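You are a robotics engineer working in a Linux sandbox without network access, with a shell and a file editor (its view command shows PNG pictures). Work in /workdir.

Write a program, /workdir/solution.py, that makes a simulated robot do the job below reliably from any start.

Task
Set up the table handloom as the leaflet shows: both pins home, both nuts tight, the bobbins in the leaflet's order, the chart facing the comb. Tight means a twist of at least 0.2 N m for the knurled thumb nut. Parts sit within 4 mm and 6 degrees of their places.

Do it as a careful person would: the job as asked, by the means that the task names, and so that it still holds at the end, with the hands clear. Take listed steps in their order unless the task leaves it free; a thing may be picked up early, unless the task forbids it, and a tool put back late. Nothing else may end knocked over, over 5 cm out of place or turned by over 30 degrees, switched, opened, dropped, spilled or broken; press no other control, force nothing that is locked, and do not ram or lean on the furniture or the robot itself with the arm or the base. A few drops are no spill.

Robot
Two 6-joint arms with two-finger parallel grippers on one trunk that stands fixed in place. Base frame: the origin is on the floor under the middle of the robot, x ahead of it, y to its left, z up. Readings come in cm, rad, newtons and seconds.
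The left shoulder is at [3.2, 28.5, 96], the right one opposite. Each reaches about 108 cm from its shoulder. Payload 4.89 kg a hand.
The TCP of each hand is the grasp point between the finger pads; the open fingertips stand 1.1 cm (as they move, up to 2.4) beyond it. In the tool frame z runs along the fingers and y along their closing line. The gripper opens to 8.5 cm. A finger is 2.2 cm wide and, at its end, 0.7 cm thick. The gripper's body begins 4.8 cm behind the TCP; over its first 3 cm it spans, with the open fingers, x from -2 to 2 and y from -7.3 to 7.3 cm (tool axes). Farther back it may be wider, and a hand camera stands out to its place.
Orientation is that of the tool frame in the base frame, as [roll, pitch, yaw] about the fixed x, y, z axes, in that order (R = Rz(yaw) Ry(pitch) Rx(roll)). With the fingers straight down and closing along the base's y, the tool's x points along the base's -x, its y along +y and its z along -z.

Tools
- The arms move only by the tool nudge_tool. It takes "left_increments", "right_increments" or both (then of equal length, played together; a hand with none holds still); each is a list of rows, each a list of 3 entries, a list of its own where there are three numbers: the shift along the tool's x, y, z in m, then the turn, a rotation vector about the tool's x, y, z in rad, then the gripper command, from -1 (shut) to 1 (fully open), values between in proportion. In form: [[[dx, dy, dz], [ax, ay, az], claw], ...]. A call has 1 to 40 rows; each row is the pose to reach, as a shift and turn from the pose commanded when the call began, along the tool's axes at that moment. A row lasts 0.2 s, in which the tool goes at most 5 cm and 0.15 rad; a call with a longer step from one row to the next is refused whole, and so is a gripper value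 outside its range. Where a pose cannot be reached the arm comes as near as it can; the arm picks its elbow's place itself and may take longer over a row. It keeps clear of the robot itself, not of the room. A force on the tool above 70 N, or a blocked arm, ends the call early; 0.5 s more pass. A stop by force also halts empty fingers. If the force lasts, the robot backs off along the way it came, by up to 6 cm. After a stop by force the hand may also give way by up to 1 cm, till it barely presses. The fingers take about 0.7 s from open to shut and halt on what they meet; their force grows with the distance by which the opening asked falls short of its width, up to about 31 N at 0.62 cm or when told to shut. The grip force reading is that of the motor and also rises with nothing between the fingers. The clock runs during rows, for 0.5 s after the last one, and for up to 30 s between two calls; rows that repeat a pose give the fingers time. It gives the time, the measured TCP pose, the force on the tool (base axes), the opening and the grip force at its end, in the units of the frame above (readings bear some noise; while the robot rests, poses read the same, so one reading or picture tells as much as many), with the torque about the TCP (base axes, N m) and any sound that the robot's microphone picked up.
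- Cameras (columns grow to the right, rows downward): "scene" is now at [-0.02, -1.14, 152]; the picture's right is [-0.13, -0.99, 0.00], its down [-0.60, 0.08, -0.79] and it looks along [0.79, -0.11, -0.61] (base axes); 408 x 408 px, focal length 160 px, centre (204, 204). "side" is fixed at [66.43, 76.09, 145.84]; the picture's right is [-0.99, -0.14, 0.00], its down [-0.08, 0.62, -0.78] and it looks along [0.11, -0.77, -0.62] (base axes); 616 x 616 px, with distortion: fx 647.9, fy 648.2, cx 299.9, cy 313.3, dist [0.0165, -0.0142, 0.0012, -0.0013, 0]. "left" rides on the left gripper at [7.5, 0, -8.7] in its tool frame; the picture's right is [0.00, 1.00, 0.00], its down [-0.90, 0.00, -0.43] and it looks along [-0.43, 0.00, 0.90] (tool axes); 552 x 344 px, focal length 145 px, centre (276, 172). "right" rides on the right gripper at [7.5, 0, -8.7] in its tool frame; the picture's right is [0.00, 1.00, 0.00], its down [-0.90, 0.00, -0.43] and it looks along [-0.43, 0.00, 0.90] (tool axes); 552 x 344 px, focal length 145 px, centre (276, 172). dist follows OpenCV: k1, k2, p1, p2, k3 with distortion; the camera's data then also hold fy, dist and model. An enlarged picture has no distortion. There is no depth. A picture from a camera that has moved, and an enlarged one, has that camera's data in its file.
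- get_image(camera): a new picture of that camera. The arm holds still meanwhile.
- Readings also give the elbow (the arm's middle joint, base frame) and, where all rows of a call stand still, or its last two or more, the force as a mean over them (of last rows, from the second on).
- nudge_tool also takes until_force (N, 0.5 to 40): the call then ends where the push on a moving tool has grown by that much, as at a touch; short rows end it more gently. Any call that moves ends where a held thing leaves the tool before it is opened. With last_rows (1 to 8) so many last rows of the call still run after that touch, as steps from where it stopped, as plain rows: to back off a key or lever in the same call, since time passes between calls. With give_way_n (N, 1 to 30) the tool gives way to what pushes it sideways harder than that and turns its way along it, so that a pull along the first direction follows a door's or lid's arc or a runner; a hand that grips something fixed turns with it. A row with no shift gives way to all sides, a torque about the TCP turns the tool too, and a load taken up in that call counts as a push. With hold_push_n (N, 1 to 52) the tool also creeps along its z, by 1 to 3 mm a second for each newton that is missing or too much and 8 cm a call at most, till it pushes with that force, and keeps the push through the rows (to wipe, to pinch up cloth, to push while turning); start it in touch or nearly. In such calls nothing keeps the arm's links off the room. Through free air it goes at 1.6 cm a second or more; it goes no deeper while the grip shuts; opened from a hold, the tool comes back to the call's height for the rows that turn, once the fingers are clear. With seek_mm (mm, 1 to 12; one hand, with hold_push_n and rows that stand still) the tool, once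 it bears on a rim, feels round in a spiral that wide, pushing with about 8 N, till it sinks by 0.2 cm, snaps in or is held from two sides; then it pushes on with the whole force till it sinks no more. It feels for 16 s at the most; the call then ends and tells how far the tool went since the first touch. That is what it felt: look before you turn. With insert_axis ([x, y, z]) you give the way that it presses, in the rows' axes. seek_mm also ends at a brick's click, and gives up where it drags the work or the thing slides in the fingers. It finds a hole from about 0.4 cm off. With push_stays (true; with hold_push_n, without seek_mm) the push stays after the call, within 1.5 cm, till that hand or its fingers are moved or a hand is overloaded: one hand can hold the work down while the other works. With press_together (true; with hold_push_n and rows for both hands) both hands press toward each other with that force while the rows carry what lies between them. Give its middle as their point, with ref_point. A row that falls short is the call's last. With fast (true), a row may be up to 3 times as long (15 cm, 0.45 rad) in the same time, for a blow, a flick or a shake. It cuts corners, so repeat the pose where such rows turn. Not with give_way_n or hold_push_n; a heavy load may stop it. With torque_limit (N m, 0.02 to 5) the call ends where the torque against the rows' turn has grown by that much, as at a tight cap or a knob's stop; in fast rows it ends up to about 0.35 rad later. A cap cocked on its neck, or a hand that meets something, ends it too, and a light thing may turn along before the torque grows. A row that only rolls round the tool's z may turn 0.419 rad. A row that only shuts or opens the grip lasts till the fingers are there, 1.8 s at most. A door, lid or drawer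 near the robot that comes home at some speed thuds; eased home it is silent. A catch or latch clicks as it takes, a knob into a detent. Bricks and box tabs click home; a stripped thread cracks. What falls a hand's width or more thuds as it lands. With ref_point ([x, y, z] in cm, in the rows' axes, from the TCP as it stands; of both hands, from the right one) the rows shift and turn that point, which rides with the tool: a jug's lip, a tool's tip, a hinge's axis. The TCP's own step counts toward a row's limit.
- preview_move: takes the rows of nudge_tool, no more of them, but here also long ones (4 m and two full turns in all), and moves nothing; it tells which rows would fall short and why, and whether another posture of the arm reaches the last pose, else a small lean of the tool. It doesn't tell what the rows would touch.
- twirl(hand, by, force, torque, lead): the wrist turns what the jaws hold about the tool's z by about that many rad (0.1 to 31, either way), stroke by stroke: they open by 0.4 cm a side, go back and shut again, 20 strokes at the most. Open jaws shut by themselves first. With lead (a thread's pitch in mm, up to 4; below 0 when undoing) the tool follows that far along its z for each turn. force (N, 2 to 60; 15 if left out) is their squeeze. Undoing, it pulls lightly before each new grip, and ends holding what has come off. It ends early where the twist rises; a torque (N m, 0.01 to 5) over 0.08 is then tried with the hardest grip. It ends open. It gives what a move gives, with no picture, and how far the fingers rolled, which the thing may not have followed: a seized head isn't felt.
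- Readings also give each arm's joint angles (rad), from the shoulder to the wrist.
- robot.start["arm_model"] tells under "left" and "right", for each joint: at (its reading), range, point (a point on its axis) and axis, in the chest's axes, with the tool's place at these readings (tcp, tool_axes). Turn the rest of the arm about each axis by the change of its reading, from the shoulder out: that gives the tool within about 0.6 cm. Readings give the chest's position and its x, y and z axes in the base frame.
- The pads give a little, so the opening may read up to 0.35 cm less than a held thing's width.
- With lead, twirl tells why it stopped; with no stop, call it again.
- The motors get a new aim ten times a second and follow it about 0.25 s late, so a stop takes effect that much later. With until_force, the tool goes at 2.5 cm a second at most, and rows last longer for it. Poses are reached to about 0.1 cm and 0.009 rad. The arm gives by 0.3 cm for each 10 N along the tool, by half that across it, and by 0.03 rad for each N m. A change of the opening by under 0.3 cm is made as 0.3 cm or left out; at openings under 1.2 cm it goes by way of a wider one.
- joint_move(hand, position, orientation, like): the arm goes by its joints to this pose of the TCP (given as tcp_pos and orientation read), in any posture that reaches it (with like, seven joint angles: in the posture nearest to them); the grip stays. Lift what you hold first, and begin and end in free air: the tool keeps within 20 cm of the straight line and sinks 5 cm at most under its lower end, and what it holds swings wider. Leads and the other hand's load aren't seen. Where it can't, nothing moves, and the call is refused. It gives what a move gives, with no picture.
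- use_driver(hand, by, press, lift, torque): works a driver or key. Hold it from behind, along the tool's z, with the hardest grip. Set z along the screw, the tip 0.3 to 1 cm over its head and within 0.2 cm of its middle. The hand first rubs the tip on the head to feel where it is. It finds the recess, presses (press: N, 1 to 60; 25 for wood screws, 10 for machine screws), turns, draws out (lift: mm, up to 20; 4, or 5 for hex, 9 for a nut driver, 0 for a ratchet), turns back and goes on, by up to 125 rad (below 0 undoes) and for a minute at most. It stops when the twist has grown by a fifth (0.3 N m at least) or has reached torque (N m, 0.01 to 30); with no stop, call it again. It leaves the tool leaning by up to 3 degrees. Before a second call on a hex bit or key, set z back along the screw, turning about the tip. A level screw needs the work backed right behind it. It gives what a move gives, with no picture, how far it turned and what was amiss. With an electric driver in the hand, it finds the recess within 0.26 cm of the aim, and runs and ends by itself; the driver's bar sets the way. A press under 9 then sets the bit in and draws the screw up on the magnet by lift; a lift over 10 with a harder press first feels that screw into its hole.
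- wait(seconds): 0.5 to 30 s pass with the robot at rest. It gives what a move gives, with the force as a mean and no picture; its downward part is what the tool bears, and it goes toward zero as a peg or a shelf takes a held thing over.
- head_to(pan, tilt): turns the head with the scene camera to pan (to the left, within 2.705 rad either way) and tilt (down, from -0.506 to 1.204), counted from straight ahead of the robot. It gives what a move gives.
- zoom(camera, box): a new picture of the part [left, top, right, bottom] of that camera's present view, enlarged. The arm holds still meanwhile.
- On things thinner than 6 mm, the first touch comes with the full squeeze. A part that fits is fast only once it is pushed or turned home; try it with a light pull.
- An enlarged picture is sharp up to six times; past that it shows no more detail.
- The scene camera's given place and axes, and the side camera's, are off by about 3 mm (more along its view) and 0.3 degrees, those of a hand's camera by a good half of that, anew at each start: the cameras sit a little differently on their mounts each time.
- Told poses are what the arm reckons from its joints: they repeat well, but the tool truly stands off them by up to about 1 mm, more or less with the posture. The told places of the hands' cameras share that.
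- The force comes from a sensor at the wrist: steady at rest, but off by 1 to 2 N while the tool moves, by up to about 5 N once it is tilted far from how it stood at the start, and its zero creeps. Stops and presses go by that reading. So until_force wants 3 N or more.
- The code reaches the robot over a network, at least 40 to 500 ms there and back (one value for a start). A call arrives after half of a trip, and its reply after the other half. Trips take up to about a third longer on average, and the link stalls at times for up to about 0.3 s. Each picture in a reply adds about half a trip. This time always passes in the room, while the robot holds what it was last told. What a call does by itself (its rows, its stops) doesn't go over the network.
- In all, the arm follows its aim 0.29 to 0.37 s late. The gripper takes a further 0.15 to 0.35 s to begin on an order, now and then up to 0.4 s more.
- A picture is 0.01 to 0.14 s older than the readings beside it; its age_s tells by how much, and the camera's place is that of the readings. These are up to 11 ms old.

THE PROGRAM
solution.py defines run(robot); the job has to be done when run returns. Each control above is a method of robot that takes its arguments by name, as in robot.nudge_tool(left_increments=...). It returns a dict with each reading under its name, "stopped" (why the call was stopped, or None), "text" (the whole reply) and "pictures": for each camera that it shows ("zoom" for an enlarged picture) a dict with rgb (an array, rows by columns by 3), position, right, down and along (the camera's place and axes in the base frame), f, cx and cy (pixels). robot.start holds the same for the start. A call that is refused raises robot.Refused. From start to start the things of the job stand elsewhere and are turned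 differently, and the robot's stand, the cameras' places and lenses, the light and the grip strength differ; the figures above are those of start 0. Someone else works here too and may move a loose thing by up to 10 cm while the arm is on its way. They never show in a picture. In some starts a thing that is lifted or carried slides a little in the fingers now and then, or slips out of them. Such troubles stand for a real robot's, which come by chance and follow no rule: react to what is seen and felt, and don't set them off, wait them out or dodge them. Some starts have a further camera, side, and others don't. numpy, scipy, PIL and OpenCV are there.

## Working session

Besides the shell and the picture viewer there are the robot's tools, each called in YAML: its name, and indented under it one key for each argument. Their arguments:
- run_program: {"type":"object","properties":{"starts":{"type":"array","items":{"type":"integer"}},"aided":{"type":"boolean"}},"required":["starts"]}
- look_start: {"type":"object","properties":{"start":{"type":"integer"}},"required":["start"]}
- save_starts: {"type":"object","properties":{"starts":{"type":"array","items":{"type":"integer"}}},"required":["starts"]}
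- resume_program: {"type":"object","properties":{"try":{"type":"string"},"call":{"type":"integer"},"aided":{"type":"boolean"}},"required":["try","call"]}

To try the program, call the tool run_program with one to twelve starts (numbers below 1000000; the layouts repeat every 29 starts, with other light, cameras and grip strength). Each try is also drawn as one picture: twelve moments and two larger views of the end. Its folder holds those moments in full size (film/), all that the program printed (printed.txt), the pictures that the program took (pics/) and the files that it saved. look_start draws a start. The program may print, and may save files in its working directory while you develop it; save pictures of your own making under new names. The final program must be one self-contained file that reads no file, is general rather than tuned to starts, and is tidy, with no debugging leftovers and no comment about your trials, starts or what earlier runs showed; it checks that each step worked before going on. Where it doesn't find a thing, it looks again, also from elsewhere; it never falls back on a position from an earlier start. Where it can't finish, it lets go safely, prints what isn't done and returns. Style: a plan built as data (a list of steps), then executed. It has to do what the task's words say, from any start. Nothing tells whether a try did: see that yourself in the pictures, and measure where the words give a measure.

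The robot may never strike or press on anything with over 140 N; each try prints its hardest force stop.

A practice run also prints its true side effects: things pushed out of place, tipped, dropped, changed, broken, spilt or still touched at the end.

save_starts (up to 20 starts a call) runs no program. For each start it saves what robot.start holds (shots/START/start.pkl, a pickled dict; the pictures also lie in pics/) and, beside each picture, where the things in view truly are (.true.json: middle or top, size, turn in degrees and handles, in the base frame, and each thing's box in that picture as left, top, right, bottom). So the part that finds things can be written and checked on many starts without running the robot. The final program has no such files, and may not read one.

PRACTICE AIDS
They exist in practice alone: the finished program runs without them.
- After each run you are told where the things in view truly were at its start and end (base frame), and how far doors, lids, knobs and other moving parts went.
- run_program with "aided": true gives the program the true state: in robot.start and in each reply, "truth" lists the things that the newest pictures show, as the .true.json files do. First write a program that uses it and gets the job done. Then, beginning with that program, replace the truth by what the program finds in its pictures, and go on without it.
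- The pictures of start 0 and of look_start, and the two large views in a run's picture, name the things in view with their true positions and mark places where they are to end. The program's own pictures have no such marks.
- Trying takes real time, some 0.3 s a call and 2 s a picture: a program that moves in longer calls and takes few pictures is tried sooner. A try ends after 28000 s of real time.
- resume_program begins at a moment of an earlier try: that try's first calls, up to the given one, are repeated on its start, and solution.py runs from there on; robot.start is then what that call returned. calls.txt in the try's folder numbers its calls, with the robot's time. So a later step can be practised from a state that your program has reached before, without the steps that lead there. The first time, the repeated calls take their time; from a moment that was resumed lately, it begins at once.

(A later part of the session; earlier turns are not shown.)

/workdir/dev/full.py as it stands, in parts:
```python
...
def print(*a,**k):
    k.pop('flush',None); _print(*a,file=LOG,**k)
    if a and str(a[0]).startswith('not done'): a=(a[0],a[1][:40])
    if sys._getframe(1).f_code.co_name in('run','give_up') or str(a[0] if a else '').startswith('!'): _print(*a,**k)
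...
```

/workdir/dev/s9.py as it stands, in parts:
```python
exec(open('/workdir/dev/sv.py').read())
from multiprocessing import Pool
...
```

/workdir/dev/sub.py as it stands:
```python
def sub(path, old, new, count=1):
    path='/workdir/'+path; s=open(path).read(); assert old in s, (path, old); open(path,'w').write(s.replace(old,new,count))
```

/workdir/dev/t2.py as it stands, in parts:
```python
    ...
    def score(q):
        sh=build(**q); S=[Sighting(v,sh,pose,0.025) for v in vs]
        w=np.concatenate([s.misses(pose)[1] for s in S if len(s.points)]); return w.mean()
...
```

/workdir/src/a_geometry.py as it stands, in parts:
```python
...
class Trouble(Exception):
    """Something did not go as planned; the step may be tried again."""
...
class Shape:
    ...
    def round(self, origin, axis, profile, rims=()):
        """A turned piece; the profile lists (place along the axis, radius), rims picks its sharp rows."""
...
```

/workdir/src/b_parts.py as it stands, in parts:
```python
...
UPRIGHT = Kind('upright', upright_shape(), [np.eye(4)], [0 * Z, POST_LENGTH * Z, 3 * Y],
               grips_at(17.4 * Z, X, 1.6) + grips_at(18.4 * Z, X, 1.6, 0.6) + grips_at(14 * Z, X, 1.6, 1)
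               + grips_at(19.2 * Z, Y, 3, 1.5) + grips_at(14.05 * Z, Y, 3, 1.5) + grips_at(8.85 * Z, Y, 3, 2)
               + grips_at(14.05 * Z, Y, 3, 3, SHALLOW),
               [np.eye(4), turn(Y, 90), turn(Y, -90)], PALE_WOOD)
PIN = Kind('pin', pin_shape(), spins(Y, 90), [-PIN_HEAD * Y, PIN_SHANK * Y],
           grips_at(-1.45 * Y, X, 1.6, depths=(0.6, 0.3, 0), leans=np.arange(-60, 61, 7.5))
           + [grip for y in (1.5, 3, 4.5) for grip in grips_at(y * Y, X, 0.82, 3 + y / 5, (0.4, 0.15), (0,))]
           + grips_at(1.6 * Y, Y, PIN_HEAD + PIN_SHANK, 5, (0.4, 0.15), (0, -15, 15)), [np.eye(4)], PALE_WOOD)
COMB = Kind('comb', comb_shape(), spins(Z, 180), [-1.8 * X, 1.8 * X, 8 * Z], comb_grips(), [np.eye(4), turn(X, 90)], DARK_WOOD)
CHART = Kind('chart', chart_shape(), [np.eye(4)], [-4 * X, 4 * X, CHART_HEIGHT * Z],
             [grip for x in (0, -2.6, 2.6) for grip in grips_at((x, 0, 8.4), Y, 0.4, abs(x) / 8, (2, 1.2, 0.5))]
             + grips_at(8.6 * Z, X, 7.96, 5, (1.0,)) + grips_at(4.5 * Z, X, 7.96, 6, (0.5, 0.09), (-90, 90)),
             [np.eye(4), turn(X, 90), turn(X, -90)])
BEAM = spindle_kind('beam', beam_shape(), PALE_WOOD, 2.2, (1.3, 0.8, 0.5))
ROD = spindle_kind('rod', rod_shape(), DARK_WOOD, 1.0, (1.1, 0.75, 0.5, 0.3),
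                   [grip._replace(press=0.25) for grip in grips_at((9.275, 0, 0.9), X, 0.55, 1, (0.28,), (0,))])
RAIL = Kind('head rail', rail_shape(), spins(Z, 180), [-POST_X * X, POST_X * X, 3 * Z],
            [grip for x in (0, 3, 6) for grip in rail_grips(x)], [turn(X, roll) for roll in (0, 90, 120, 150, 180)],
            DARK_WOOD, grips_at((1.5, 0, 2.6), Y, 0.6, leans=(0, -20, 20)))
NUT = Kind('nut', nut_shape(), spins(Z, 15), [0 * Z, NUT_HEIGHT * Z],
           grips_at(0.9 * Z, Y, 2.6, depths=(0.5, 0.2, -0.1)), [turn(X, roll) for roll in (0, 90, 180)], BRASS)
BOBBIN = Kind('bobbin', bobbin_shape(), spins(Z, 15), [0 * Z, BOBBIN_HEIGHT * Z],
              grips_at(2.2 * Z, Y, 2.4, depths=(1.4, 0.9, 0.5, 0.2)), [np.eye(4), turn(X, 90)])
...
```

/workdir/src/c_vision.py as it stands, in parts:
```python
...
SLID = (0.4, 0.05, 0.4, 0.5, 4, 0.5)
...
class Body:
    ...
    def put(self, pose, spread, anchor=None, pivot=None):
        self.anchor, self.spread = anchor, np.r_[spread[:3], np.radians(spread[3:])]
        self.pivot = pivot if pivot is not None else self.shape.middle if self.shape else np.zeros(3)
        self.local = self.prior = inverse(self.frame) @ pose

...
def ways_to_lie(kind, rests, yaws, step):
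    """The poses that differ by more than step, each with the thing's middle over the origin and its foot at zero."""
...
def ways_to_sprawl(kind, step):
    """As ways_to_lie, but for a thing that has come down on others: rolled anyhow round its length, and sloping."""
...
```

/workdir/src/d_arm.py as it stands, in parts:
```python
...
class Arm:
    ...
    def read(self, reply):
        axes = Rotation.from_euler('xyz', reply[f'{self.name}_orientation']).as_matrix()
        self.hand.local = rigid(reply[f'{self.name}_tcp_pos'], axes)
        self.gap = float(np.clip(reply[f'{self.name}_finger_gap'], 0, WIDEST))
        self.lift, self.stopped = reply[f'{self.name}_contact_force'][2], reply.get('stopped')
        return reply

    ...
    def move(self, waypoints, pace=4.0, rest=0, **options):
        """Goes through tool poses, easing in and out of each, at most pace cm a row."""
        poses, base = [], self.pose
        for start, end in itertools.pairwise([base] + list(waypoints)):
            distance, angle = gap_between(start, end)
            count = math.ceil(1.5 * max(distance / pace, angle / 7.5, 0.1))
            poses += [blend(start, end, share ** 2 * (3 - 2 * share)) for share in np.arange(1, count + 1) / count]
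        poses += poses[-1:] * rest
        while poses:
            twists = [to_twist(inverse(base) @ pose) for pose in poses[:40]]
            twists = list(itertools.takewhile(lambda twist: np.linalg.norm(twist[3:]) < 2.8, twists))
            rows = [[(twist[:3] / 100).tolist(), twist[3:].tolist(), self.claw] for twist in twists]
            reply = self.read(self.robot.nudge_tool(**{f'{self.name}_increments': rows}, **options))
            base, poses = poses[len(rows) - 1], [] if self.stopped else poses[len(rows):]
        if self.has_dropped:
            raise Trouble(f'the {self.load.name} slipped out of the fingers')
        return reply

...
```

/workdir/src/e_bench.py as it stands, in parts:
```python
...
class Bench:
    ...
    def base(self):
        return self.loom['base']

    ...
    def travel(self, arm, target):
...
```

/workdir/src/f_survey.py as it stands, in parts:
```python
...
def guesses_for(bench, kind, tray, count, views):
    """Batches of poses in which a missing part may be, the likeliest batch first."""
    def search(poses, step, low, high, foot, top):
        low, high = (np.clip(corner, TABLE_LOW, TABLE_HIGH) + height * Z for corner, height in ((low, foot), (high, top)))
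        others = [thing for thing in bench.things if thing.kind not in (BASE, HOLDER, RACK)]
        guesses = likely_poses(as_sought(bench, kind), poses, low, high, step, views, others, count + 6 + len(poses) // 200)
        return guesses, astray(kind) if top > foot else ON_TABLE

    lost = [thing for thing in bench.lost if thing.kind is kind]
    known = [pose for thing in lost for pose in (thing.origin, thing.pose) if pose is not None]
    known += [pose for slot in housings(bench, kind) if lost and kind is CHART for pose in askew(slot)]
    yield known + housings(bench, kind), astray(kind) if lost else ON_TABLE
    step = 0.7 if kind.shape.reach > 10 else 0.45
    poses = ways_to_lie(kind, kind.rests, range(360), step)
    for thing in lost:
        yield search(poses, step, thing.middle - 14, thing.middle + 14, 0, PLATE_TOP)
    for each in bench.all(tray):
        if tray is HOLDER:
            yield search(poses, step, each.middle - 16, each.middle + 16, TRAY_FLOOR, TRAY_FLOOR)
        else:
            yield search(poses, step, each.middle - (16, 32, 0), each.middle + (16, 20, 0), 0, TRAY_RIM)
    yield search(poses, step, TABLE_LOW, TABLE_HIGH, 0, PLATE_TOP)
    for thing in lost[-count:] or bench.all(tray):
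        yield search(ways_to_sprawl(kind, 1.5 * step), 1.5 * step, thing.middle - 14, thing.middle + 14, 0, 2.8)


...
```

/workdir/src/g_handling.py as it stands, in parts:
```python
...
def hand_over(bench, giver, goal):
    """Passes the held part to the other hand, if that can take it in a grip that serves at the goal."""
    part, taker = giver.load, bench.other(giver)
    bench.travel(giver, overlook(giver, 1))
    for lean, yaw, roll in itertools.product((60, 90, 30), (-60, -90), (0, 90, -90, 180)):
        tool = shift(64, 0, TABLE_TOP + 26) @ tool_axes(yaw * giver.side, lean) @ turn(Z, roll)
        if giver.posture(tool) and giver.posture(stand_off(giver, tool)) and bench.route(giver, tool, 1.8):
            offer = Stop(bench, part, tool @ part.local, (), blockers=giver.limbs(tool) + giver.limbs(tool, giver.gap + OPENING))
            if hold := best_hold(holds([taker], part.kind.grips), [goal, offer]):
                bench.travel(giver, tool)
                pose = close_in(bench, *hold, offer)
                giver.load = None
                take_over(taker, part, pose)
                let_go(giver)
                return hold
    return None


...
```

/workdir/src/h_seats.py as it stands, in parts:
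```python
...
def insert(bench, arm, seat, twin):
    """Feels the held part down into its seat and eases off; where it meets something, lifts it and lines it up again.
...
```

```bash
cd /workdir; python3 - <<'EOF'
import cv2,numpy as np
r='/workdir/runs/043_start438/'
f=lambda i,h=300:cv2.resize(i,None,fx=h/i.shape[0],fy=h/i.shape[0],interpolation=cv2.INTER_AREA)
s=cv2.imread(r+'stock_36.jpg'); print(s.shape)
cv2.imwrite('/tmp/a.jpg',np.hstack([f(cv2.imread(r+'fit001.jpg')),f(cv2.imread(r+'fit002.jpg')),f(cv2.imread(r+'fit004.jpg'))]))
EOF
sed -n 262,326p src/c_vision.py
```

```text
(1790, 1700, 3)
            hit = np.maximum(2 * (cosine * math.cos(angle) + sine * math.sin(angle)) - power, 0) / (power + FAINT ** 2)
            hit = cv2.dilate(hit, window)[::self.pool, ::self.pool]
            layers.append(np.pad((hit - cv2.blur(hit, (21, 21))) * unexplained[::self.pool, ::self.pool], 1))
        stains = cv2.erode(stain(tint_of(view.tone), tints), window)
        layers.append(-np.pad(stains[::self.pool, ::self.pool], 1, constant_values=0.5 * bool(tints)))
        self.height, self.layers = len(layers[0]), np.vstack(layers)

    def echo(self, shape, pose, offsets):
        """How well the shape's edges are borne out when it is shifted from the pose by each offset."""
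        points, normals = self.view.outline(shape, pose)
        weights = np.cumsum(rarity(normals[::3]).repeat(3)[:len(normals)])
        chosen = np.searchsorted(weights, (np.arange(48) + 0.5) / 48 * weights[-1])
        layer = np.round(np.arctan2(normals[chosen, 1], normals[chosen, 0]) / math.pi * DIRECTIONS) % DIRECTIONS
        points, layer = np.vstack([points[chosen], shape.core[:10]]), np.r_[layer, [DIRECTIONS] * 10]
        back = inverse(self.view.pose)
        x, y, depth = np.float32(carry(back @ pose, points).T[:, :, None]) + np.float32(back[:3, :3] @ offsets.T)[:, None]
        scale, (cx, cy) = self.view.focal / self.pool / np.maximum(depth, 1), np.float32(self.view.centre / self.pool + 1)
        rows = np.clip(scale * y + cy, 0, self.height - 1) + np.float32(self.height * layer[:, None])
        return cv2.remap(self.layers, scale * x + cx, rows, cv2.INTER_NEAREST).mean(0)


def ways_to_lie(kind, rests, yaws, step):
    """The poses that differ by more than step, each with the thing's middle over the origin and its foot at zero."""
    poses, marks = [], np.full((1, len(kind.keys), 3), 1e3)
    keys = np.array([carry(twin, kind.keys) for twin in kind.twins])
    for rest in rests:
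        rest = shift(*-carry(rest, kind.shape.middle)[:2], -carry(rest, kind.shape.skin)[:, 2].min()) @ rest
        for pose in (turn(Z, yaw) @ rest for yaw in yaws):
            if np.linalg.norm(carry(pose, keys)[:, None] - marks, axis=-1).max(-1).min() > step:
                poses.append(pose)
                marks = np.vstack([marks, carry(pose, keys[:1])])
    return poses


def ways_to_sprawl(kind, step):
    """As ways_to_lie, but for a thing that has come down on others: rolled anyhow round its length, and sloping."""
    lying = swing(np.eye(3)[np.argmax(kind.shape.high - kind.shape.low)], X)
    steepest, slope = 30 if kind in (UPRIGHT, RAIL) else 80, min(20, math.degrees(step / kind.shape.reach))
    slopes = sorted(np.arange(-(steepest // slope), steepest / slope) * slope, key=abs)
    rests = ways_to_lie(kind, [turn(Y, pitch) @ roll @ lying for pitch in slopes for roll in spins(X, 30)], [0], step / 2)
    return [pose for rest in rests for pose in ways_to_lie(kind, [rest], range(0, 360, 2), step)]


def likely_poses(kind, poses, low, high, step, views, known, count):
    """Of these poses, shifted all over the box from low to high, the count that the views bear out best."""
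    middle = (low + high) / 2
    maps = [EdgeMap(view, 0.5 + 0.55 * step * view.focal / np.linalg.norm(middle - view.pose[:3, 3]), known, kind.tints)
            for view in views]
    tiles = [np.array_split(np.arange(start, end, step), math.ceil((end - start) / 32)) for start, end in zip(low[:2], high)]
    heights = np.linspace(low[2], high[2], 1 + round((high[2] - low[2]) / 0.7))
    ranked = []
    for xs, ys in itertools.product(*tiles):
        places = np.stack(np.meshgrid(xs, ys, heights), -1).reshape(-1, 3)
        centre = places.mean(0)
        for pose in poses:
            score = sum(each.echo(kind.shape, shift(*centre) @ pose, places - centre) for each in maps)
            for _ in range(count):
                best = score.argmax()
                ranked.append((score[best], shift(*places[best]) @ pose))
                score[np.abs(places[:, :2] - places[best, :2]).max(1) < 1.5] = -np.inf
    found = []
    for _, pose in sorted(ranked, key=lambda pair: -pair[0]):
        if len(found) < count and all(misplacement(kind, pose, other) > min(2, 0.5 * kind.shape.reach) for other in found):
            found.append(pose)
    return found
```

View /tmp/a.jpg

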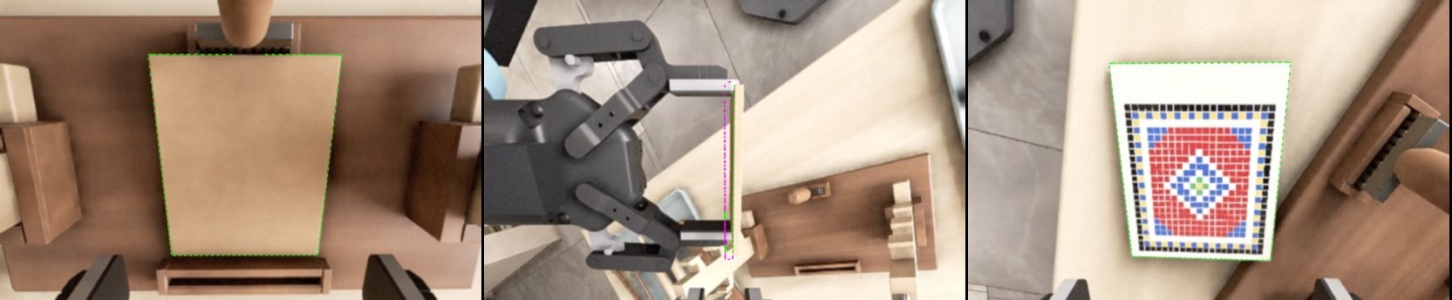

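```bash
cd /workdir; cat > /tmp/p.py <<'EOF'
import sys; sys.path.insert(0,'/workdir/dev')
from sub import sub
sub('src/d_arm.py','''        if self.has_dropped:
            raise Trouble(f'the {self.load.name} slipped''','''        if self.load and self.stopped and self.gap < self.grasp - 0.5:
            self.gap = max(self.robot.wait(seconds=1.5)[f'{self.name}_finger_gap'], 0)
        if self.has_dropped:
            raise Trouble(f'the {self.load.name} slipped''')
sub('src/c_vision.py','''            for _ in range(count):
                best = score.argmax()''','''            for _ in range(min(count, 3 + 2000 // len(poses))):
                best = score.argmax()''')
sub('src/f_survey.py','step = 0.7 if kind.shape.reach > 10 else 0.45','step = 0.7 if kind.shape.reach > 6 else 0.45')
sub('src/g_handling.py','''                bench.travel(giver, tool)
''','''                bench.travel(giver, tool)
                part.put(part.pose, SLID, giver.hand, part.pivot)
''')
EOF
python3 /tmp/p.py; cat dev/s9.py; grep -n "wait" dev/fake.py; python3 - <<'EOF'
exec(open('/workdir/dev/base.py').read())
for k in (UPRIGHT,CHART,COMB,PIN,RAIL,BEAM,ROD,NUT,BOBBIN):
    st=0.7 if k.shape.reach>6 else .45; t=time.process_time(); print(k.name,round(k.shape.reach,1),len(ways_to_lie(k,k.rests,range(360),st)),len(ways_to_sprawl(k,1.5*st)),round(time.process_time()-t,1))
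EOF
```

```text
exec(open('/workdir/dev/sv.py').read())
from multiprocessing import Pool
def job(a):
    r,c=a.split('/'); c=int(c)
    try:
        b=state(r,c); b.achieved.add('aligned'); CANDS.clear()
        for t in b.things:
            if t.colour is not None and len(np.ravel(t.colour))!=3: t.colour=None
        for arm in b.arms:
            if arm.has_dropped:
                arm.load.put(arm.load.pose, ASTRAY); b.lose(arm.load); arm.load=None
        ov=overviews(r,c,b); out=f'== {a} {len(ov)} overviews'
        for views in ov:
            t0=time.process_time(); check_stock(b,views); find_fixtures(b,views); before=list(b.things); m=missing(b); find_parts(b,views)
            new=[t for t in b.things if t not in before]
            out+=f'\n  {time.process_time()-t0:.0f}s sought {m} left {missing(b)} '+' '.join(f'\n   + {t.name} s{t.support:.2f}/{t.shown:.1f} {t.middle.round(1)} tilt{angle_between(t.pose[:3,2],Z):.0f} {t.colour} {depths(b,t)}' for t in new)
            if new: cv2.imwrite(f'/workdir/v/s9_{r[-3:]}_{c}.jpg',np.vstack(crop(b,views,new,size=200))[...,::-1])
            if not missing(b): break
        return out+''.join(rejected(b,.45)[:4])
    except Exception: return a+traceback.format_exc()
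with Pool(2) as p:
    for o in p.imap(job,sys.argv[1:]): print(o,flush=True)
upright 11.2 205 7770 0.6
chart 6.4 134 6562 0.8
comb 4.6 72 3648 0.5
pin 4.1 51 410 0.1
head rail 12.2 360 8880 0.8
beam 11.9 45 1368 0.7
rod 11.9 45 1368 0.7
nut 1.6 14 238 0.3
bobbin 2.2 25 96 0.1
```

```bash
cd /workdir && ls && wc -l src/*.py && ls runs | tail -5 && cat dev/build.py
```

```text
bak
dev
log.txt
old
pics
runs
shots
solution.py
src
start0
v
   206 src/a_geometry.py
   255 src/b_parts.py
   326 src/c_vision.py
   147 src/d_arm.py
   222 src/e_bench.py
   338 src/f_survey.py
   336 src/g_handling.py
   252 src/h_seats.py
   119 src/i_plan.py
  2201 total
041_start441
041_start442
042_start435
043_start438
044_start437
# build.py [extra files...] [-r state.pkl]...
import sys,glob,base64
args=sys.argv[1:]; tail=''
while '-r' in args:
    i=args.index('-r'); tail+=f"\nimport base64\nRESUME=(RESUME or [])+[pickle.loads(base64.b64decode({base64.b64encode(open(args[i+1],'rb').read())!r}))]\n"; del args[i:i+2]
open('/workdir/solution.py','w').write(''.join(open(f).read() for f in sorted(glob.glob('/workdir/src/*.py'))+args)+tail)
```

```bash
cd /workdir && cat src/a_geometry.py src/b_parts.py
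```

```text
import functools
import heapq
import itertools
import math
from collections import Counter, namedtuple

import cv2
import numpy as np
from scipy.optimize import linear_sum_assignment
from scipy.spatial import ConvexHull
from scipy.spatial.transform import Rotation

X, Y, Z = np.eye(3)


class Trouble(Exception):
    """Something did not go as planned; the step may be tried again."""


# ---------------------------------------------------------------- rigid motions (cm, degrees)

def rigid(place=(0, 0, 0), axes=np.eye(3)):
    pose = np.eye(4)
    pose[:3, :3], pose[:3, 3] = axes, place
    return pose


def shift(x=0.0, y=0.0, z=0.0):
    return rigid((x, y, z))


def turn(axis, degrees):
    return rigid(axes=Rotation.from_rotvec(unit(axis) * math.radians(degrees)).as_matrix())


def unit(vector):
    return vector / np.maximum(np.linalg.norm(vector, axis=-1, keepdims=True), 1e-12)


def inverse(pose):
    return rigid(-pose[:3, :3].T @ pose[:3, 3], pose[:3, :3].T)


def carry(pose, points):
    return np.asarray(points, float) @ pose[:3, :3].T + pose[:3, 3]


def from_twist(twist):
    return rigid(twist[:3], Rotation.from_rotvec(twist[3:]).as_matrix())


def to_twist(pose):
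    return np.r_[pose[:3, 3], Rotation.from_matrix(pose[:3, :3]).as_rotvec()]


def blend(first, second, share):
    return first @ from_twist(share * to_twist(inverse(first) @ second))


def swing(start, end):
    """The least turn that takes one direction to another."""
    return turn(np.cross(start, end) + 1e-9 * crosswise(unit(start))[0], angle_between(start, end))


def gap_between(first, second):
    """Distance (cm) and angle (degrees) between two poses."""
    twist = to_twist(inverse(first) @ second)
    return np.linalg.norm(twist[:3]), math.degrees(np.linalg.norm(twist[3:]))


def angle_between(first, second):
    return math.degrees(math.acos(np.clip(unit(first) @ unit(second), -1, 1)))


def heading(vector):
    return math.degrees(math.atan2(vector[1], vector[0]))


def crosswise(axis):
    """Two unit vectors square to the axis and to each other."""
    first = unit(np.cross(axis, np.where(np.abs(axis[..., :1]) < 0.8, X, Y)))
    return first, np.cross(axis, first)


# ---------------------------------------------------------------- shapes

class Shape:
    """A rigid thing made of convex pieces, with the edges that a camera can see on it."""

    def __init__(self, spacing=0.3):
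        self.spacing = spacing
        self.pieces, self.skin = [], []
        self.creases, self.lines, self.rings = [], [], []

    def along(self, start, end):
        count = max(1, round(np.linalg.norm(end - start) / self.spacing))
        return start + np.outer((np.arange(count) + 0.5) / count, end - start)

    def solid(self, corners, edged=True):
        hull = ConvexHull(corners)
        self.pieces.append(np.unique(hull.equations.round(5), axis=0))
        self.skin += [hull.points, hull.points.mean(0)]
        for face, others in enumerate(hull.neighbors):
            for other in others[others > face]:
                flatness = hull.equations[face, :3] @ hull.equations[other, :3]
                start, end = hull.points[np.intersect1d(hull.simplices[face], hull.simplices[other])]
                if flatness < 0.999:
                    self.skin.append(self.along(start, end)[1::2])
                if edged and flatness < 0.94:
                    self.creases += [np.r_[point, unit(end - start)] for point in self.along(start, end)]
        return self

    def box(self, xs, ys, zs, edged=True):
        return self.solid(list(itertools.product(xs, ys, zs)), edged)

    def slab(self, xs, outline, edged=True):
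        """An outline in y and z, drawn out along x."""
        return self.solid([(x, y, z) for x in xs for y, z in outline], edged)

    def line(self, start, end):
        start, end = np.array([start, end], float)
        self.lines += [np.r_[point, unit(end - start)] for point in self.along(start, end)]

    def loop(self, corners):
        for start, end in itertools.pairwise(corners + corners[:1]):
            self.line(start, end)
        return self

    def circle(self, middle, axis, radius, store=None):
        first, second = crosswise(axis)
        count = max(10, round(2 * math.pi * radius / self.spacing))
        for angle in np.arange(count) * 2 * math.pi / count:
            out = first * math.cos(angle) + second * math.sin(angle)
            (self.lines if store is None else store).append(np.r_[middle + radius * out, np.cross(axis, out)])
        return self

    def round(self, origin, axis, profile, rims=()):
        """A turned piece; the profile lists (place along the axis, radius), rims picks its sharp rows."""
        first, second = crosswise(axis)
        spokes = [first * math.cos(a) + second * math.sin(a) for a in np.arange(12) * math.pi / 6]
        self.solid([origin + at * axis + radius * spoke for at, radius in profile for spoke in spokes], False)
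        for start, end in itertools.pairwise(np.array(profile, float)):
            if end[0] - start[0] > 0.25:
                slope = (end[1] - start[1]) / (end[0] - start[0])
                self.rings += [np.r_[origin + at * axis, axis, radius, slope] for at, radius in self.along(start, end)]
        for row in rims:
            self.circle(origin + profile[row][0] * axis, axis, profile[row][1], self.creases)
        return self

    def finish(self):
        faces = max(len(piece) for piece in self.pieces)
        self.planes = np.array([np.pad(piece, ((0, faces - len(piece)), (0, 0)), 'edge') for piece in self.pieces])
        self.skin = np.vstack(self.skin)
        self.low, self.high = self.skin.min(0), self.skin.max(0)
        self.middle = (self.low + self.high) / 2
        self.reach = np.linalg.norm(self.skin - self.middle, axis=1).max()
        scatter = np.random.default_rng(0).uniform(self.low, self.high, (2000, 3))
        self.core = scatter[self.clearance(scatter) < -0.12][:150]
        creases = np.reshape(self.creases, (-1, 6))
        first, second = crosswise(creases[:, 3:])
        buried = sum(self.clearance(creases[:, :3] + 0.06 * (first * math.cos(a) + second * math.sin(a))) < 0
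                     for a in (np.arange(16) + 0.5) * math.pi / 8)
        self.edges = np.vstack([creases[(buried < 8) | ((buried > 8) & (buried < 15))], np.reshape(self.lines, (-1, 6))])
        self.rings = np.reshape(self.rings, (-1, 8))
        return self

    def clearance(self, points):
        """About how far each point lies outside the shape; below zero inside it."""
        return (self.planes[..., :3] @ points.T + self.planes[..., 3:]).max(1).min(0)

    def room(self, other, pose, enough):
        """The room, up to enough, between the shape and another that stands at this pose in its frame."""
        middle = carry(pose, other.middle)
        if np.linalg.norm(middle - np.clip(middle, self.low, self.high)) > other.reach + enough:
            return enough
        for body, points in ((self, carry(pose, other.skin)), (other, carry(inverse(pose), self.skin))):
            near = points[((points > body.low - enough) & (points < body.high + enough)).all(1)]
            enough = min(enough, body.clearance(near).min(initial=enough))
        return enough

    def hides(self, points, eye):
        """Which points the shape covers for an eye, all in the shape's own frame."""
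        rays = eye - points
        nearest = np.clip(((self.middle - points) * rays).sum(1) / (rays ** 2).sum(1), 0, 1)
        near = np.linalg.norm(points + nearest[:, None] * rays - self.middle, axis=1) < self.reach
        height = self.planes[..., :3] @ points[near].T + self.planes[..., 3:] + 0.015
        rate = self.planes[..., :3] @ rays[near].T + 1e-9
        crossing = -height / rate
        enter, leave = np.where(rate < 0, crossing, 0).max(1), np.where(rate > 0, crossing, 1).min(1)
        near[near] = (np.maximum(enter, 0) < np.minimum(leave, 1)).any(0)
        return near

    def outline(self, eye):
        """Points and directions of the edges and the round silhouettes seen from the eye."""
        middle, axis, radius, slope = np.split(self.rings, [3, 6, 7], axis=1)
        height = ((eye - middle) * axis).sum(1, keepdims=True)
        across = eye - middle - height * axis
        cosine = (radius + slope * height) / np.linalg.norm(across, axis=1, keepdims=True)
        sine = np.sqrt(np.clip(1 - cosine ** 2, 0, 1))
        found = [self.edges]
        for side in (-1, 1):
            out = cosine * unit(across) + side * sine * np.cross(axis, unit(across))
            found.append(np.hstack([middle + radius * out, unit(axis + slope * out)])[sine[:, 0] > 0.3])
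        found = np.vstack(found)
        found = found[~self.hides(found[:, :3], eye)]
        return found[:, :3], found[:, 3:]


# ---------------------------------------------------------------- the kit
# Loom frame: origin under the middle of the base, x to the weaver's right, y to the back, z up.

POST_X, PLATE_TOP, SOCKET_TOP, SOCKET_FACE, SLOT_TOP, PIN_Z = 10.5, 1.8, 5.2, 2.58, 3.0, 3.38
COMB_Y, CHART_Y, CHART_HEIGHT, PRINT_MIDDLE = -5.69, 5.69, 10.0, 5.63
POST_LENGTH, STUD_LENGTH, HOOK_Y, HOOK_SEATS = 20.0, 2.2, 2.08, (6.2, 11.6, 16.6)
PIN_HEAD, PIN_SHANK = 2.4, 5.6
RAIL_THICKNESS, PEG_LENGTH, PEG_XS = 1.2, 2.4, (-7.5, -4.5, -1.5, 1.5, 4.5, 7.5)
NUT_RADIUS, NUT_HEIGHT, BOBBIN_RADIUS, BOBBIN_HEIGHT = 1.33, 1.8, 1.2, 3.6
SQUARE = ((-1, -1), (1, -1), (1, 1), (-1, 1))


def add_pocket(shape, x, y, inner, wall, foot, top):
    """Four walls round an opening whose mouth is chamfered."""
    outer = np.add(inner, wall)
    for side in (-1, 1):
        cuts = [[(side * near, foot), (side * far, foot), (side * far, top), (side * (near + 0.22), top),
                 (side * near, top - 0.25)] for near, far in zip(inner, outer)]
        shape.solid([(x + a, y + b, z) for a, z in cuts[0] for b in (-outer[1], outer[1])], False)
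        shape.solid([(x + a, y + b, z) for b, z in cuts[1] for a in (-inner[0], inner[0])], False)
    for half, z in ((outer, top), (outer, foot), (inner, top - 0.25)):
        shape.loop([(x + a * half[0], y + b * half[1], z) for a, b in SQUARE])
    for a, b in SQUARE:
        shape.line((x + a * outer[0], y + b * outer[1], foot), (x + a * outer[0], y + b * outer[1], top))


def base_shape():
    shape = Shape(0.4).box((-13.43, 13.43), (-7.14, 7.14), (0.05, PLATE_TOP - 0.05))
    for x in (-POST_X, POST_X):
        add_pocket(shape, x, 0, (0.82, 1.52), 1.0, PLATE_TOP - 0.05, SOCKET_TOP)
        for y in (-2.53, 2.53):
            shape.loop([(x + a * 0.46, y, PIN_Z + b * 0.46) for a, b in SQUARE])
    add_pocket(shape, 0, COMB_Y, (1.87, 0.37), 0.5, PLATE_TOP - 0.05, SLOT_TOP)
    add_pocket(shape, 0, CHART_Y, (4.1, 0.26), 0.5, PLATE_TOP - 0.05, SLOT_TOP)
    return shape.finish()


def upright_shape():
    shape = Shape(0.4).box((-0.79, 0.79), (-1.49, 1.49), (0, POST_LENGTH))
    bracket = ((1.49, -1.4), (3.3, -0.6), (3.3, 0), (1.49, 0))
    lip = ((2.66, 0), (3.3, 0), (3.3, 1.3), (3.0, 1.3), (2.66, 0.9))
    for side, z in [(-1, seat) for seat in HOOK_SEATS] + [(1, HOOK_SEATS[1])]:
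        for outline in (bracket, lip):
            shape.slab((-0.79, 0.79), [(side * y, z + up) for y, up in outline])
    return shape.round(POST_LENGTH * Z, Z, [(0, 0.29), (STUD_LENGTH - 0.1, 0.29), (STUD_LENGTH, 0.2)], [2]).finish()


def pin_shape():
    """The pin points along y; its origin is in the middle of the head's shoulder."""
    shape = Shape(0.2).box((-0.77, 0.77), (-PIN_HEAD, 0), (-0.77, 0.77))
    sections = ((0, 0.41), (PIN_SHANK - 0.2, 0.41), (PIN_SHANK, 0.22))
    return shape.solid([(a * half, y, b * half) for y, half in sections for a, b in SQUARE]).finish()


def comb_shape():
    shape = Shape(0.2).box((-1.8, 1.8), (-0.3, 0.3), (0, 3.2))
    return shape.round(0 * Z, Z, [(3.2, 0.6), (4.1, 0.8), (7.75, 0.8), (8.35, 0.5)], [3]).finish()


def chart_shape():
    """The printed face looks along -y."""
    shape = Shape(0.3).box((-3.98, 3.98), (-0.2, 0.2), (0, CHART_HEIGHT))
    for wide, high in ((3.5, 3.93), (2.47, 2.92)):
        shape.loop([(a * wide, -0.2, PRINT_MIDDLE + b * high) for a, b in SQUARE])
    return shape.loop([(0.93 * (a + b), -0.2, PRINT_MIDDLE + 0.93 * (a - b)) for a, b in SQUARE]).finish()


def spindle(shape):
    return shape.round(0 * X, X, [(-11.9, 0.42), (-11.8, 0.5), (11.8, 0.5), (11.9, 0.42)], [0, 3])


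def beam_shape():
    profile = [(-9.55, 0.9), (-9.32, 1.125), (9.32, 1.125), (9.55, 0.9)]
    return spindle(Shape(0.3)).round(0 * X, X, profile, [0, 3]).finish()


def rod_shape():
    shape = spindle(Shape(0.3))
    for start in (-9.55, 9.0):
        shape.round(0 * X, X, [(start, 0.9), (start + 0.55, 0.9)], [0, 1])
    return shape.finish()


def rail_shape():
    shape = Shape(0.3).box((-POST_X, POST_X), (-1.27, 1.27), (0, RAIL_THICKNESS))
    for x in (-POST_X, POST_X):
        shape.round(x * X, Z, [(0, 1.55), (RAIL_THICKNESS, 1.55)], [0, 1])
        shape.circle(x * X + RAIL_THICKNESS * Z, Z, 0.36)
    for x in PEG_XS:
        shape.round(x * X + RAIL_THICKNESS * Z, Z, [(0, 0.3), (PEG_LENGTH - 0.35, 0.3), (PEG_LENGTH, 0.15)], [2])
    return shape.finish()


def nut_shape():
    return Shape(0.15).round(0 * Z, Z, [(0, NUT_RADIUS), (NUT_HEIGHT, NUT_RADIUS)], [0, 1]).finish()


def bobbin_shape():
    shape = Shape(0.2).round(0 * Z, Z, [(0, BOBBIN_RADIUS), (BOBBIN_HEIGHT, BOBBIN_RADIUS)], [0, 1])
    return shape.circle(BOBBIN_HEIGHT * Z, Z, 0.48).circle(0 * Z, Z, 0.48).finish()


TRAY_FLOOR, TRAY_RIM, RACK_TOP = 0.6, 1.4, 1.6


def tray(xs, ys):
    shape = Shape(0.6).box(xs, ys, (0, TRAY_FLOOR), False)
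    for side, inward in ((0, 0.5), (1, -0.5)):
        shape.box((xs[side], xs[side] + inward), ys, (0, TRAY_RIM), False)
        shape.box(xs, (ys[side], ys[side] + inward), (0, TRAY_RIM), False)
        for z in (0.1, TRAY_RIM):
            shape.line((xs[side], ys[0] + 2, z), (xs[side], ys[1] - 2, z))
            shape.line((xs[0] + 2, ys[side], z), (xs[1] - 2, ys[side], z))
    return shape


POCKETS = (('upright', 4.5, 16.23), ('upright', -8.5, 16.23), ('comb', 7.5, 7.73), ('chart', -6.03, 7.73))


def holder_tray_shape():
    """The tray of the small parts, with pockets for those that stand on end."""
    shape = tray((-13.4, 13.45), (-10.3, 20.55))
    sizes = {'upright': ((0.85, 1.55), 0.95, 2), 'comb': ((1.87, 0.37), 0.5, 1.2), 'chart': ((4.1, 0.26), 0.5, 1.2)}
    for name, x, y in POCKETS:
        inner, wall, height = sizes[name]
        add_pocket(shape, x, y, inner, wall, TRAY_FLOOR, TRAY_FLOOR + height)
    return shape.finish()


def rack_tray_shape():
    """The tray of the long parts, which lie along y between the lugs of two bars."""
    shape = tray((-15, 11.95), (-15.35, 15.35))
    for y in (-6, 6):
        shape.box((-13.5, 10.5), (y - 0.5, y + 0.5), (TRAY_FLOOR, RACK_TOP))
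        shape.box((-6.6, 9.5), (y - 0.45, y + 0.45), (RACK_TOP + 0.1, RACK_TOP + 0.6), False)
    return shape.finish()


def on_sheet(x, y):
    """A point of the leaflet's leaning sheet, from the middle of its lower edge."""
    return (x, 0.5 * y, 0.7 + 0.866 * y)


def on_plan(x, y):
    """Where a point of the loom is drawn in the leaflet's view from above."""
    return on_sheet(15.15 + x / 3, 4.5 + y / 3)


def leaflet_shape():
    shape = Shape(1.2).slab((-21, 21), [on_sheet(0, 0)[1:], on_sheet(0, 29.7)[1:], (18, 0), (0, 0)], False)
    shape.loop([on_sheet(21 * a, 14.85 * (1 + b)) for a, b in SQUARE])
    shape.spacing = 0.3
    return shape.loop([on_plan(13.43 * a, 7.2 * b) for a, b in SQUARE]).finish()


# ---------------------------------------------------------------- kinds of things: how they lie and can be held
# Twins are the turns that leave a thing as it was; tugs are grips that will do to slide it, but not to lift it.
# Tints are those of its stuff, from full light to shade.

WIDEST = 8.5
Grip = namedtuple('Grip', 'pose width cost press', defaults=[0.0])
Kind = namedtuple('Kind', 'name shape twins keys grips rests tints tugs', defaults=[(), ()])
PALE_WOOD = ((0.04, 0.07), (0.08, 0.12), (0.13, 0.18))
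DARK_WOOD = ((0.16, 0.13), (0.22, 0.2))
BRASS = ((0.15, 0.35), (0.18, 0.44))


def fingertip(gap):
    """How far the fingertips stand beyond the TCP."""
    return math.sqrt(5.715 ** 2 - (gap / 2 - 0.49) ** 2) - 3.3


def grips_at(point, closing, width, cost=0.0, depths=(1.0, 0.5), leans=range(0, 360, 15)):
    """Tool poses that shut on a point of a part, from all round the closing line and to several depths."""
    found = []
    for across, lean, (rank, depth) in itertools.product((closing, -closing), leans, enumerate(depths)):
        ahead = carry(turn(closing, lean), X if closing[2] else -Z)
        axes = np.column_stack([np.cross(across, ahead), across, ahead])
        found.append(Grip(rigid(point, axes) @ shift(z=depth - fingertip(width)), width, cost + 0.3 * rank))
    return found


def spins(axis, step):
    return [turn(axis, angle) for angle in range(0, 360, step)]


def spindle_kind(name, shape, tints, width, depths, tugs=()):
    twins = [end @ spin for end in spins(Z, 180) for spin in spins(X, 15)]
    grips = [grip for x in (0, 3.2, 6.5) for grip in grips_at(x * X, Y, width, x / 8, depths, (0, -20, 20, -40, 40))]
    return Kind(name, shape, twins, [-11.9 * X, 11.9 * X], grips, [np.eye(4)], tints,
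                [*grips_at(10.9 * X, Y, 1.0, 0, (0.6, 0.3, 0.15), (0,)), *tugs])


SHALLOW = (0.1, -0.25)


def rail_grips(x):
    """Across the head rail's width; for a rail that has rolled over, across its corners or by an edge."""
    middle, cost, tilts = np.array([x, 0, RAIL_THICKNESS / 2]), x / 6, (0, -20, 20)
    grips = grips_at(middle, Y, 2.54, cost, (1.2, 0.8, 0.4), tilts + (-40, 40, 160, 180, 200))
    for roll in (-25, 25):
        grips += [grip._replace(pose=shift(*middle) @ turn(X, roll) @ grip.pose)
                  for grip in grips_at(0 * X, Y, 2.7, cost + 2, (0.7, 0.4), np.add(tilts, 180))]
    for roll in (-90, 90):
        grips += [grip._replace(pose=shift(*middle) @ turn(X, roll) @ grip.pose)
                  for grip in grips_at(0.95 * Z, Y, RAIL_THICKNESS, cost + 1, (0.5,), tilts)]
    return grips


def comb_grips():
    """Across the round handle, best square to the head; for a comb that lies flat, also by the fingertips' corners."""
    grips = grips_at(5.8 * Z, X, 1.6) + grips_at(5.8 * Z, Y, 1.6, 0.2) + grips_at(6.8 * Z, X, 1.6, 0.6)
    for roll in (-65, -40, -20, 20, 40, 65):
        grips += grips_at(5.8 * Z, carry(turn(Z, roll), X), 1.6, 0.6, leans=range(0, 180, 15))
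    for roll in (-30, -15, 0, 15, 30):
        grips += grips_at(6 * Z, carry(turn(Z, roll), X), 1.6, 2, SHALLOW, (30, 45, 60, 120, 135))
    return grips


UPRIGHT = Kind('upright', upright_shape(), [np.eye(4)], [0 * Z, POST_LENGTH * Z, 3 * Y],
               grips_at(17.4 * Z, X, 1.6) + grips_at(18.4 * Z, X, 1.6, 0.6) + grips_at(14 * Z, X, 1.6, 1)
               + grips_at(19.2 * Z, Y, 3, 1.5) + grips_at(14.05 * Z, Y, 3, 1.5) + grips_at(8.85 * Z, Y, 3, 2)
               + grips_at(14.05 * Z, Y, 3, 3, SHALLOW),
               [np.eye(4), turn(Y, 90), turn(Y, -90)], PALE_WOOD)
PIN = Kind('pin', pin_shape(), spins(Y, 90), [-PIN_HEAD * Y, PIN_SHANK * Y],
           grips_at(-1.45 * Y, X, 1.6, depths=(0.6, 0.3, 0), leans=np.arange(-60, 61, 7.5))
           + [grip for y in (1.5, 3, 4.5) for grip in grips_at(y * Y, X, 0.82, 3 + y / 5, (0.4, 0.15), (0,))]
           + grips_at(1.6 * Y, Y, PIN_HEAD + PIN_SHANK, 5, (0.4, 0.15), (0, -15, 15)), [np.eye(4)], PALE_WOOD)
COMB = Kind('comb', comb_shape(), spins(Z, 180), [-1.8 * X, 1.8 * X, 8 * Z], comb_grips(), [np.eye(4), turn(X, 90)], DARK_WOOD)
CHART = Kind('chart', chart_shape(), [np.eye(4)], [-4 * X, 4 * X, CHART_HEIGHT * Z],
             [grip for x in (0, -2.6, 2.6) for grip in grips_at((x, 0, 8.4), Y, 0.4, abs(x) / 8, (2, 1.2, 0.5))]
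             + grips_at(8.6 * Z, X, 7.96, 5, (1.0,)) + grips_at(4.5 * Z, X, 7.96, 6, (0.5, 0.09), (-90, 90)),
             [np.eye(4), turn(X, 90), turn(X, -90)])
BEAM = spindle_kind('beam', beam_shape(), PALE_WOOD, 2.2, (1.3, 0.8, 0.5))
ROD = spindle_kind('rod', rod_shape(), DARK_WOOD, 1.0, (1.1, 0.75, 0.5, 0.3),
                   [grip._replace(press=0.25) for grip in grips_at((9.275, 0, 0.9), X, 0.55, 1, (0.28,), (0,))])
RAIL = Kind('head rail', rail_shape(), spins(Z, 180), [-POST_X * X, POST_X * X, 3 * Z],
            [grip for x in (0, 3, 6) for grip in rail_grips(x)], [turn(X, roll) for roll in (0, 90, 120, 150, 180)],
            DARK_WOOD, grips_at((1.5, 0, 2.6), Y, 0.6, leans=(0, -20, 20)))
NUT = Kind('nut', nut_shape(), spins(Z, 15), [0 * Z, NUT_HEIGHT * Z],
           grips_at(0.9 * Z, Y, 2.6, depths=(0.5, 0.2, -0.1)), [turn(X, roll) for roll in (0, 90, 180)], BRASS)
BOBBIN = Kind('bobbin', bobbin_shape(), spins(Z, 15), [0 * Z, BOBBIN_HEIGHT * Z],
              grips_at(2.2 * Z, Y, 2.4, depths=(1.4, 0.9, 0.5, 0.2)), [np.eye(4), turn(X, 90)])
BASE, HOLDER, RACK, LEAFLET = (
    Kind(name, shape, [np.eye(4)], [shape.low, shape.high], [], [np.eye(4)], (), tugs) for name, shape, tugs in (
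        ('base', base_shape(), grips_at((0, COMB_Y, 2.5), X, 4.74, depths=(0.3, -0.1), leans=range(-60, 61, 20))),
        ('tray', holder_tray_shape(), []), ('rack', rack_tray_shape(), []), ('leaflet', leaflet_shape(), [])))


def misplacement(kind, pose, goal):
    """How far a thing's ends lie from where they belong, whichever way round it lies."""
    keys = np.column_stack([kind.keys, np.ones(len(kind.keys))]).T
    return np.linalg.norm((pose @ np.array(kind.twins) - goal) @ keys, axis=1).max(1).min()
```

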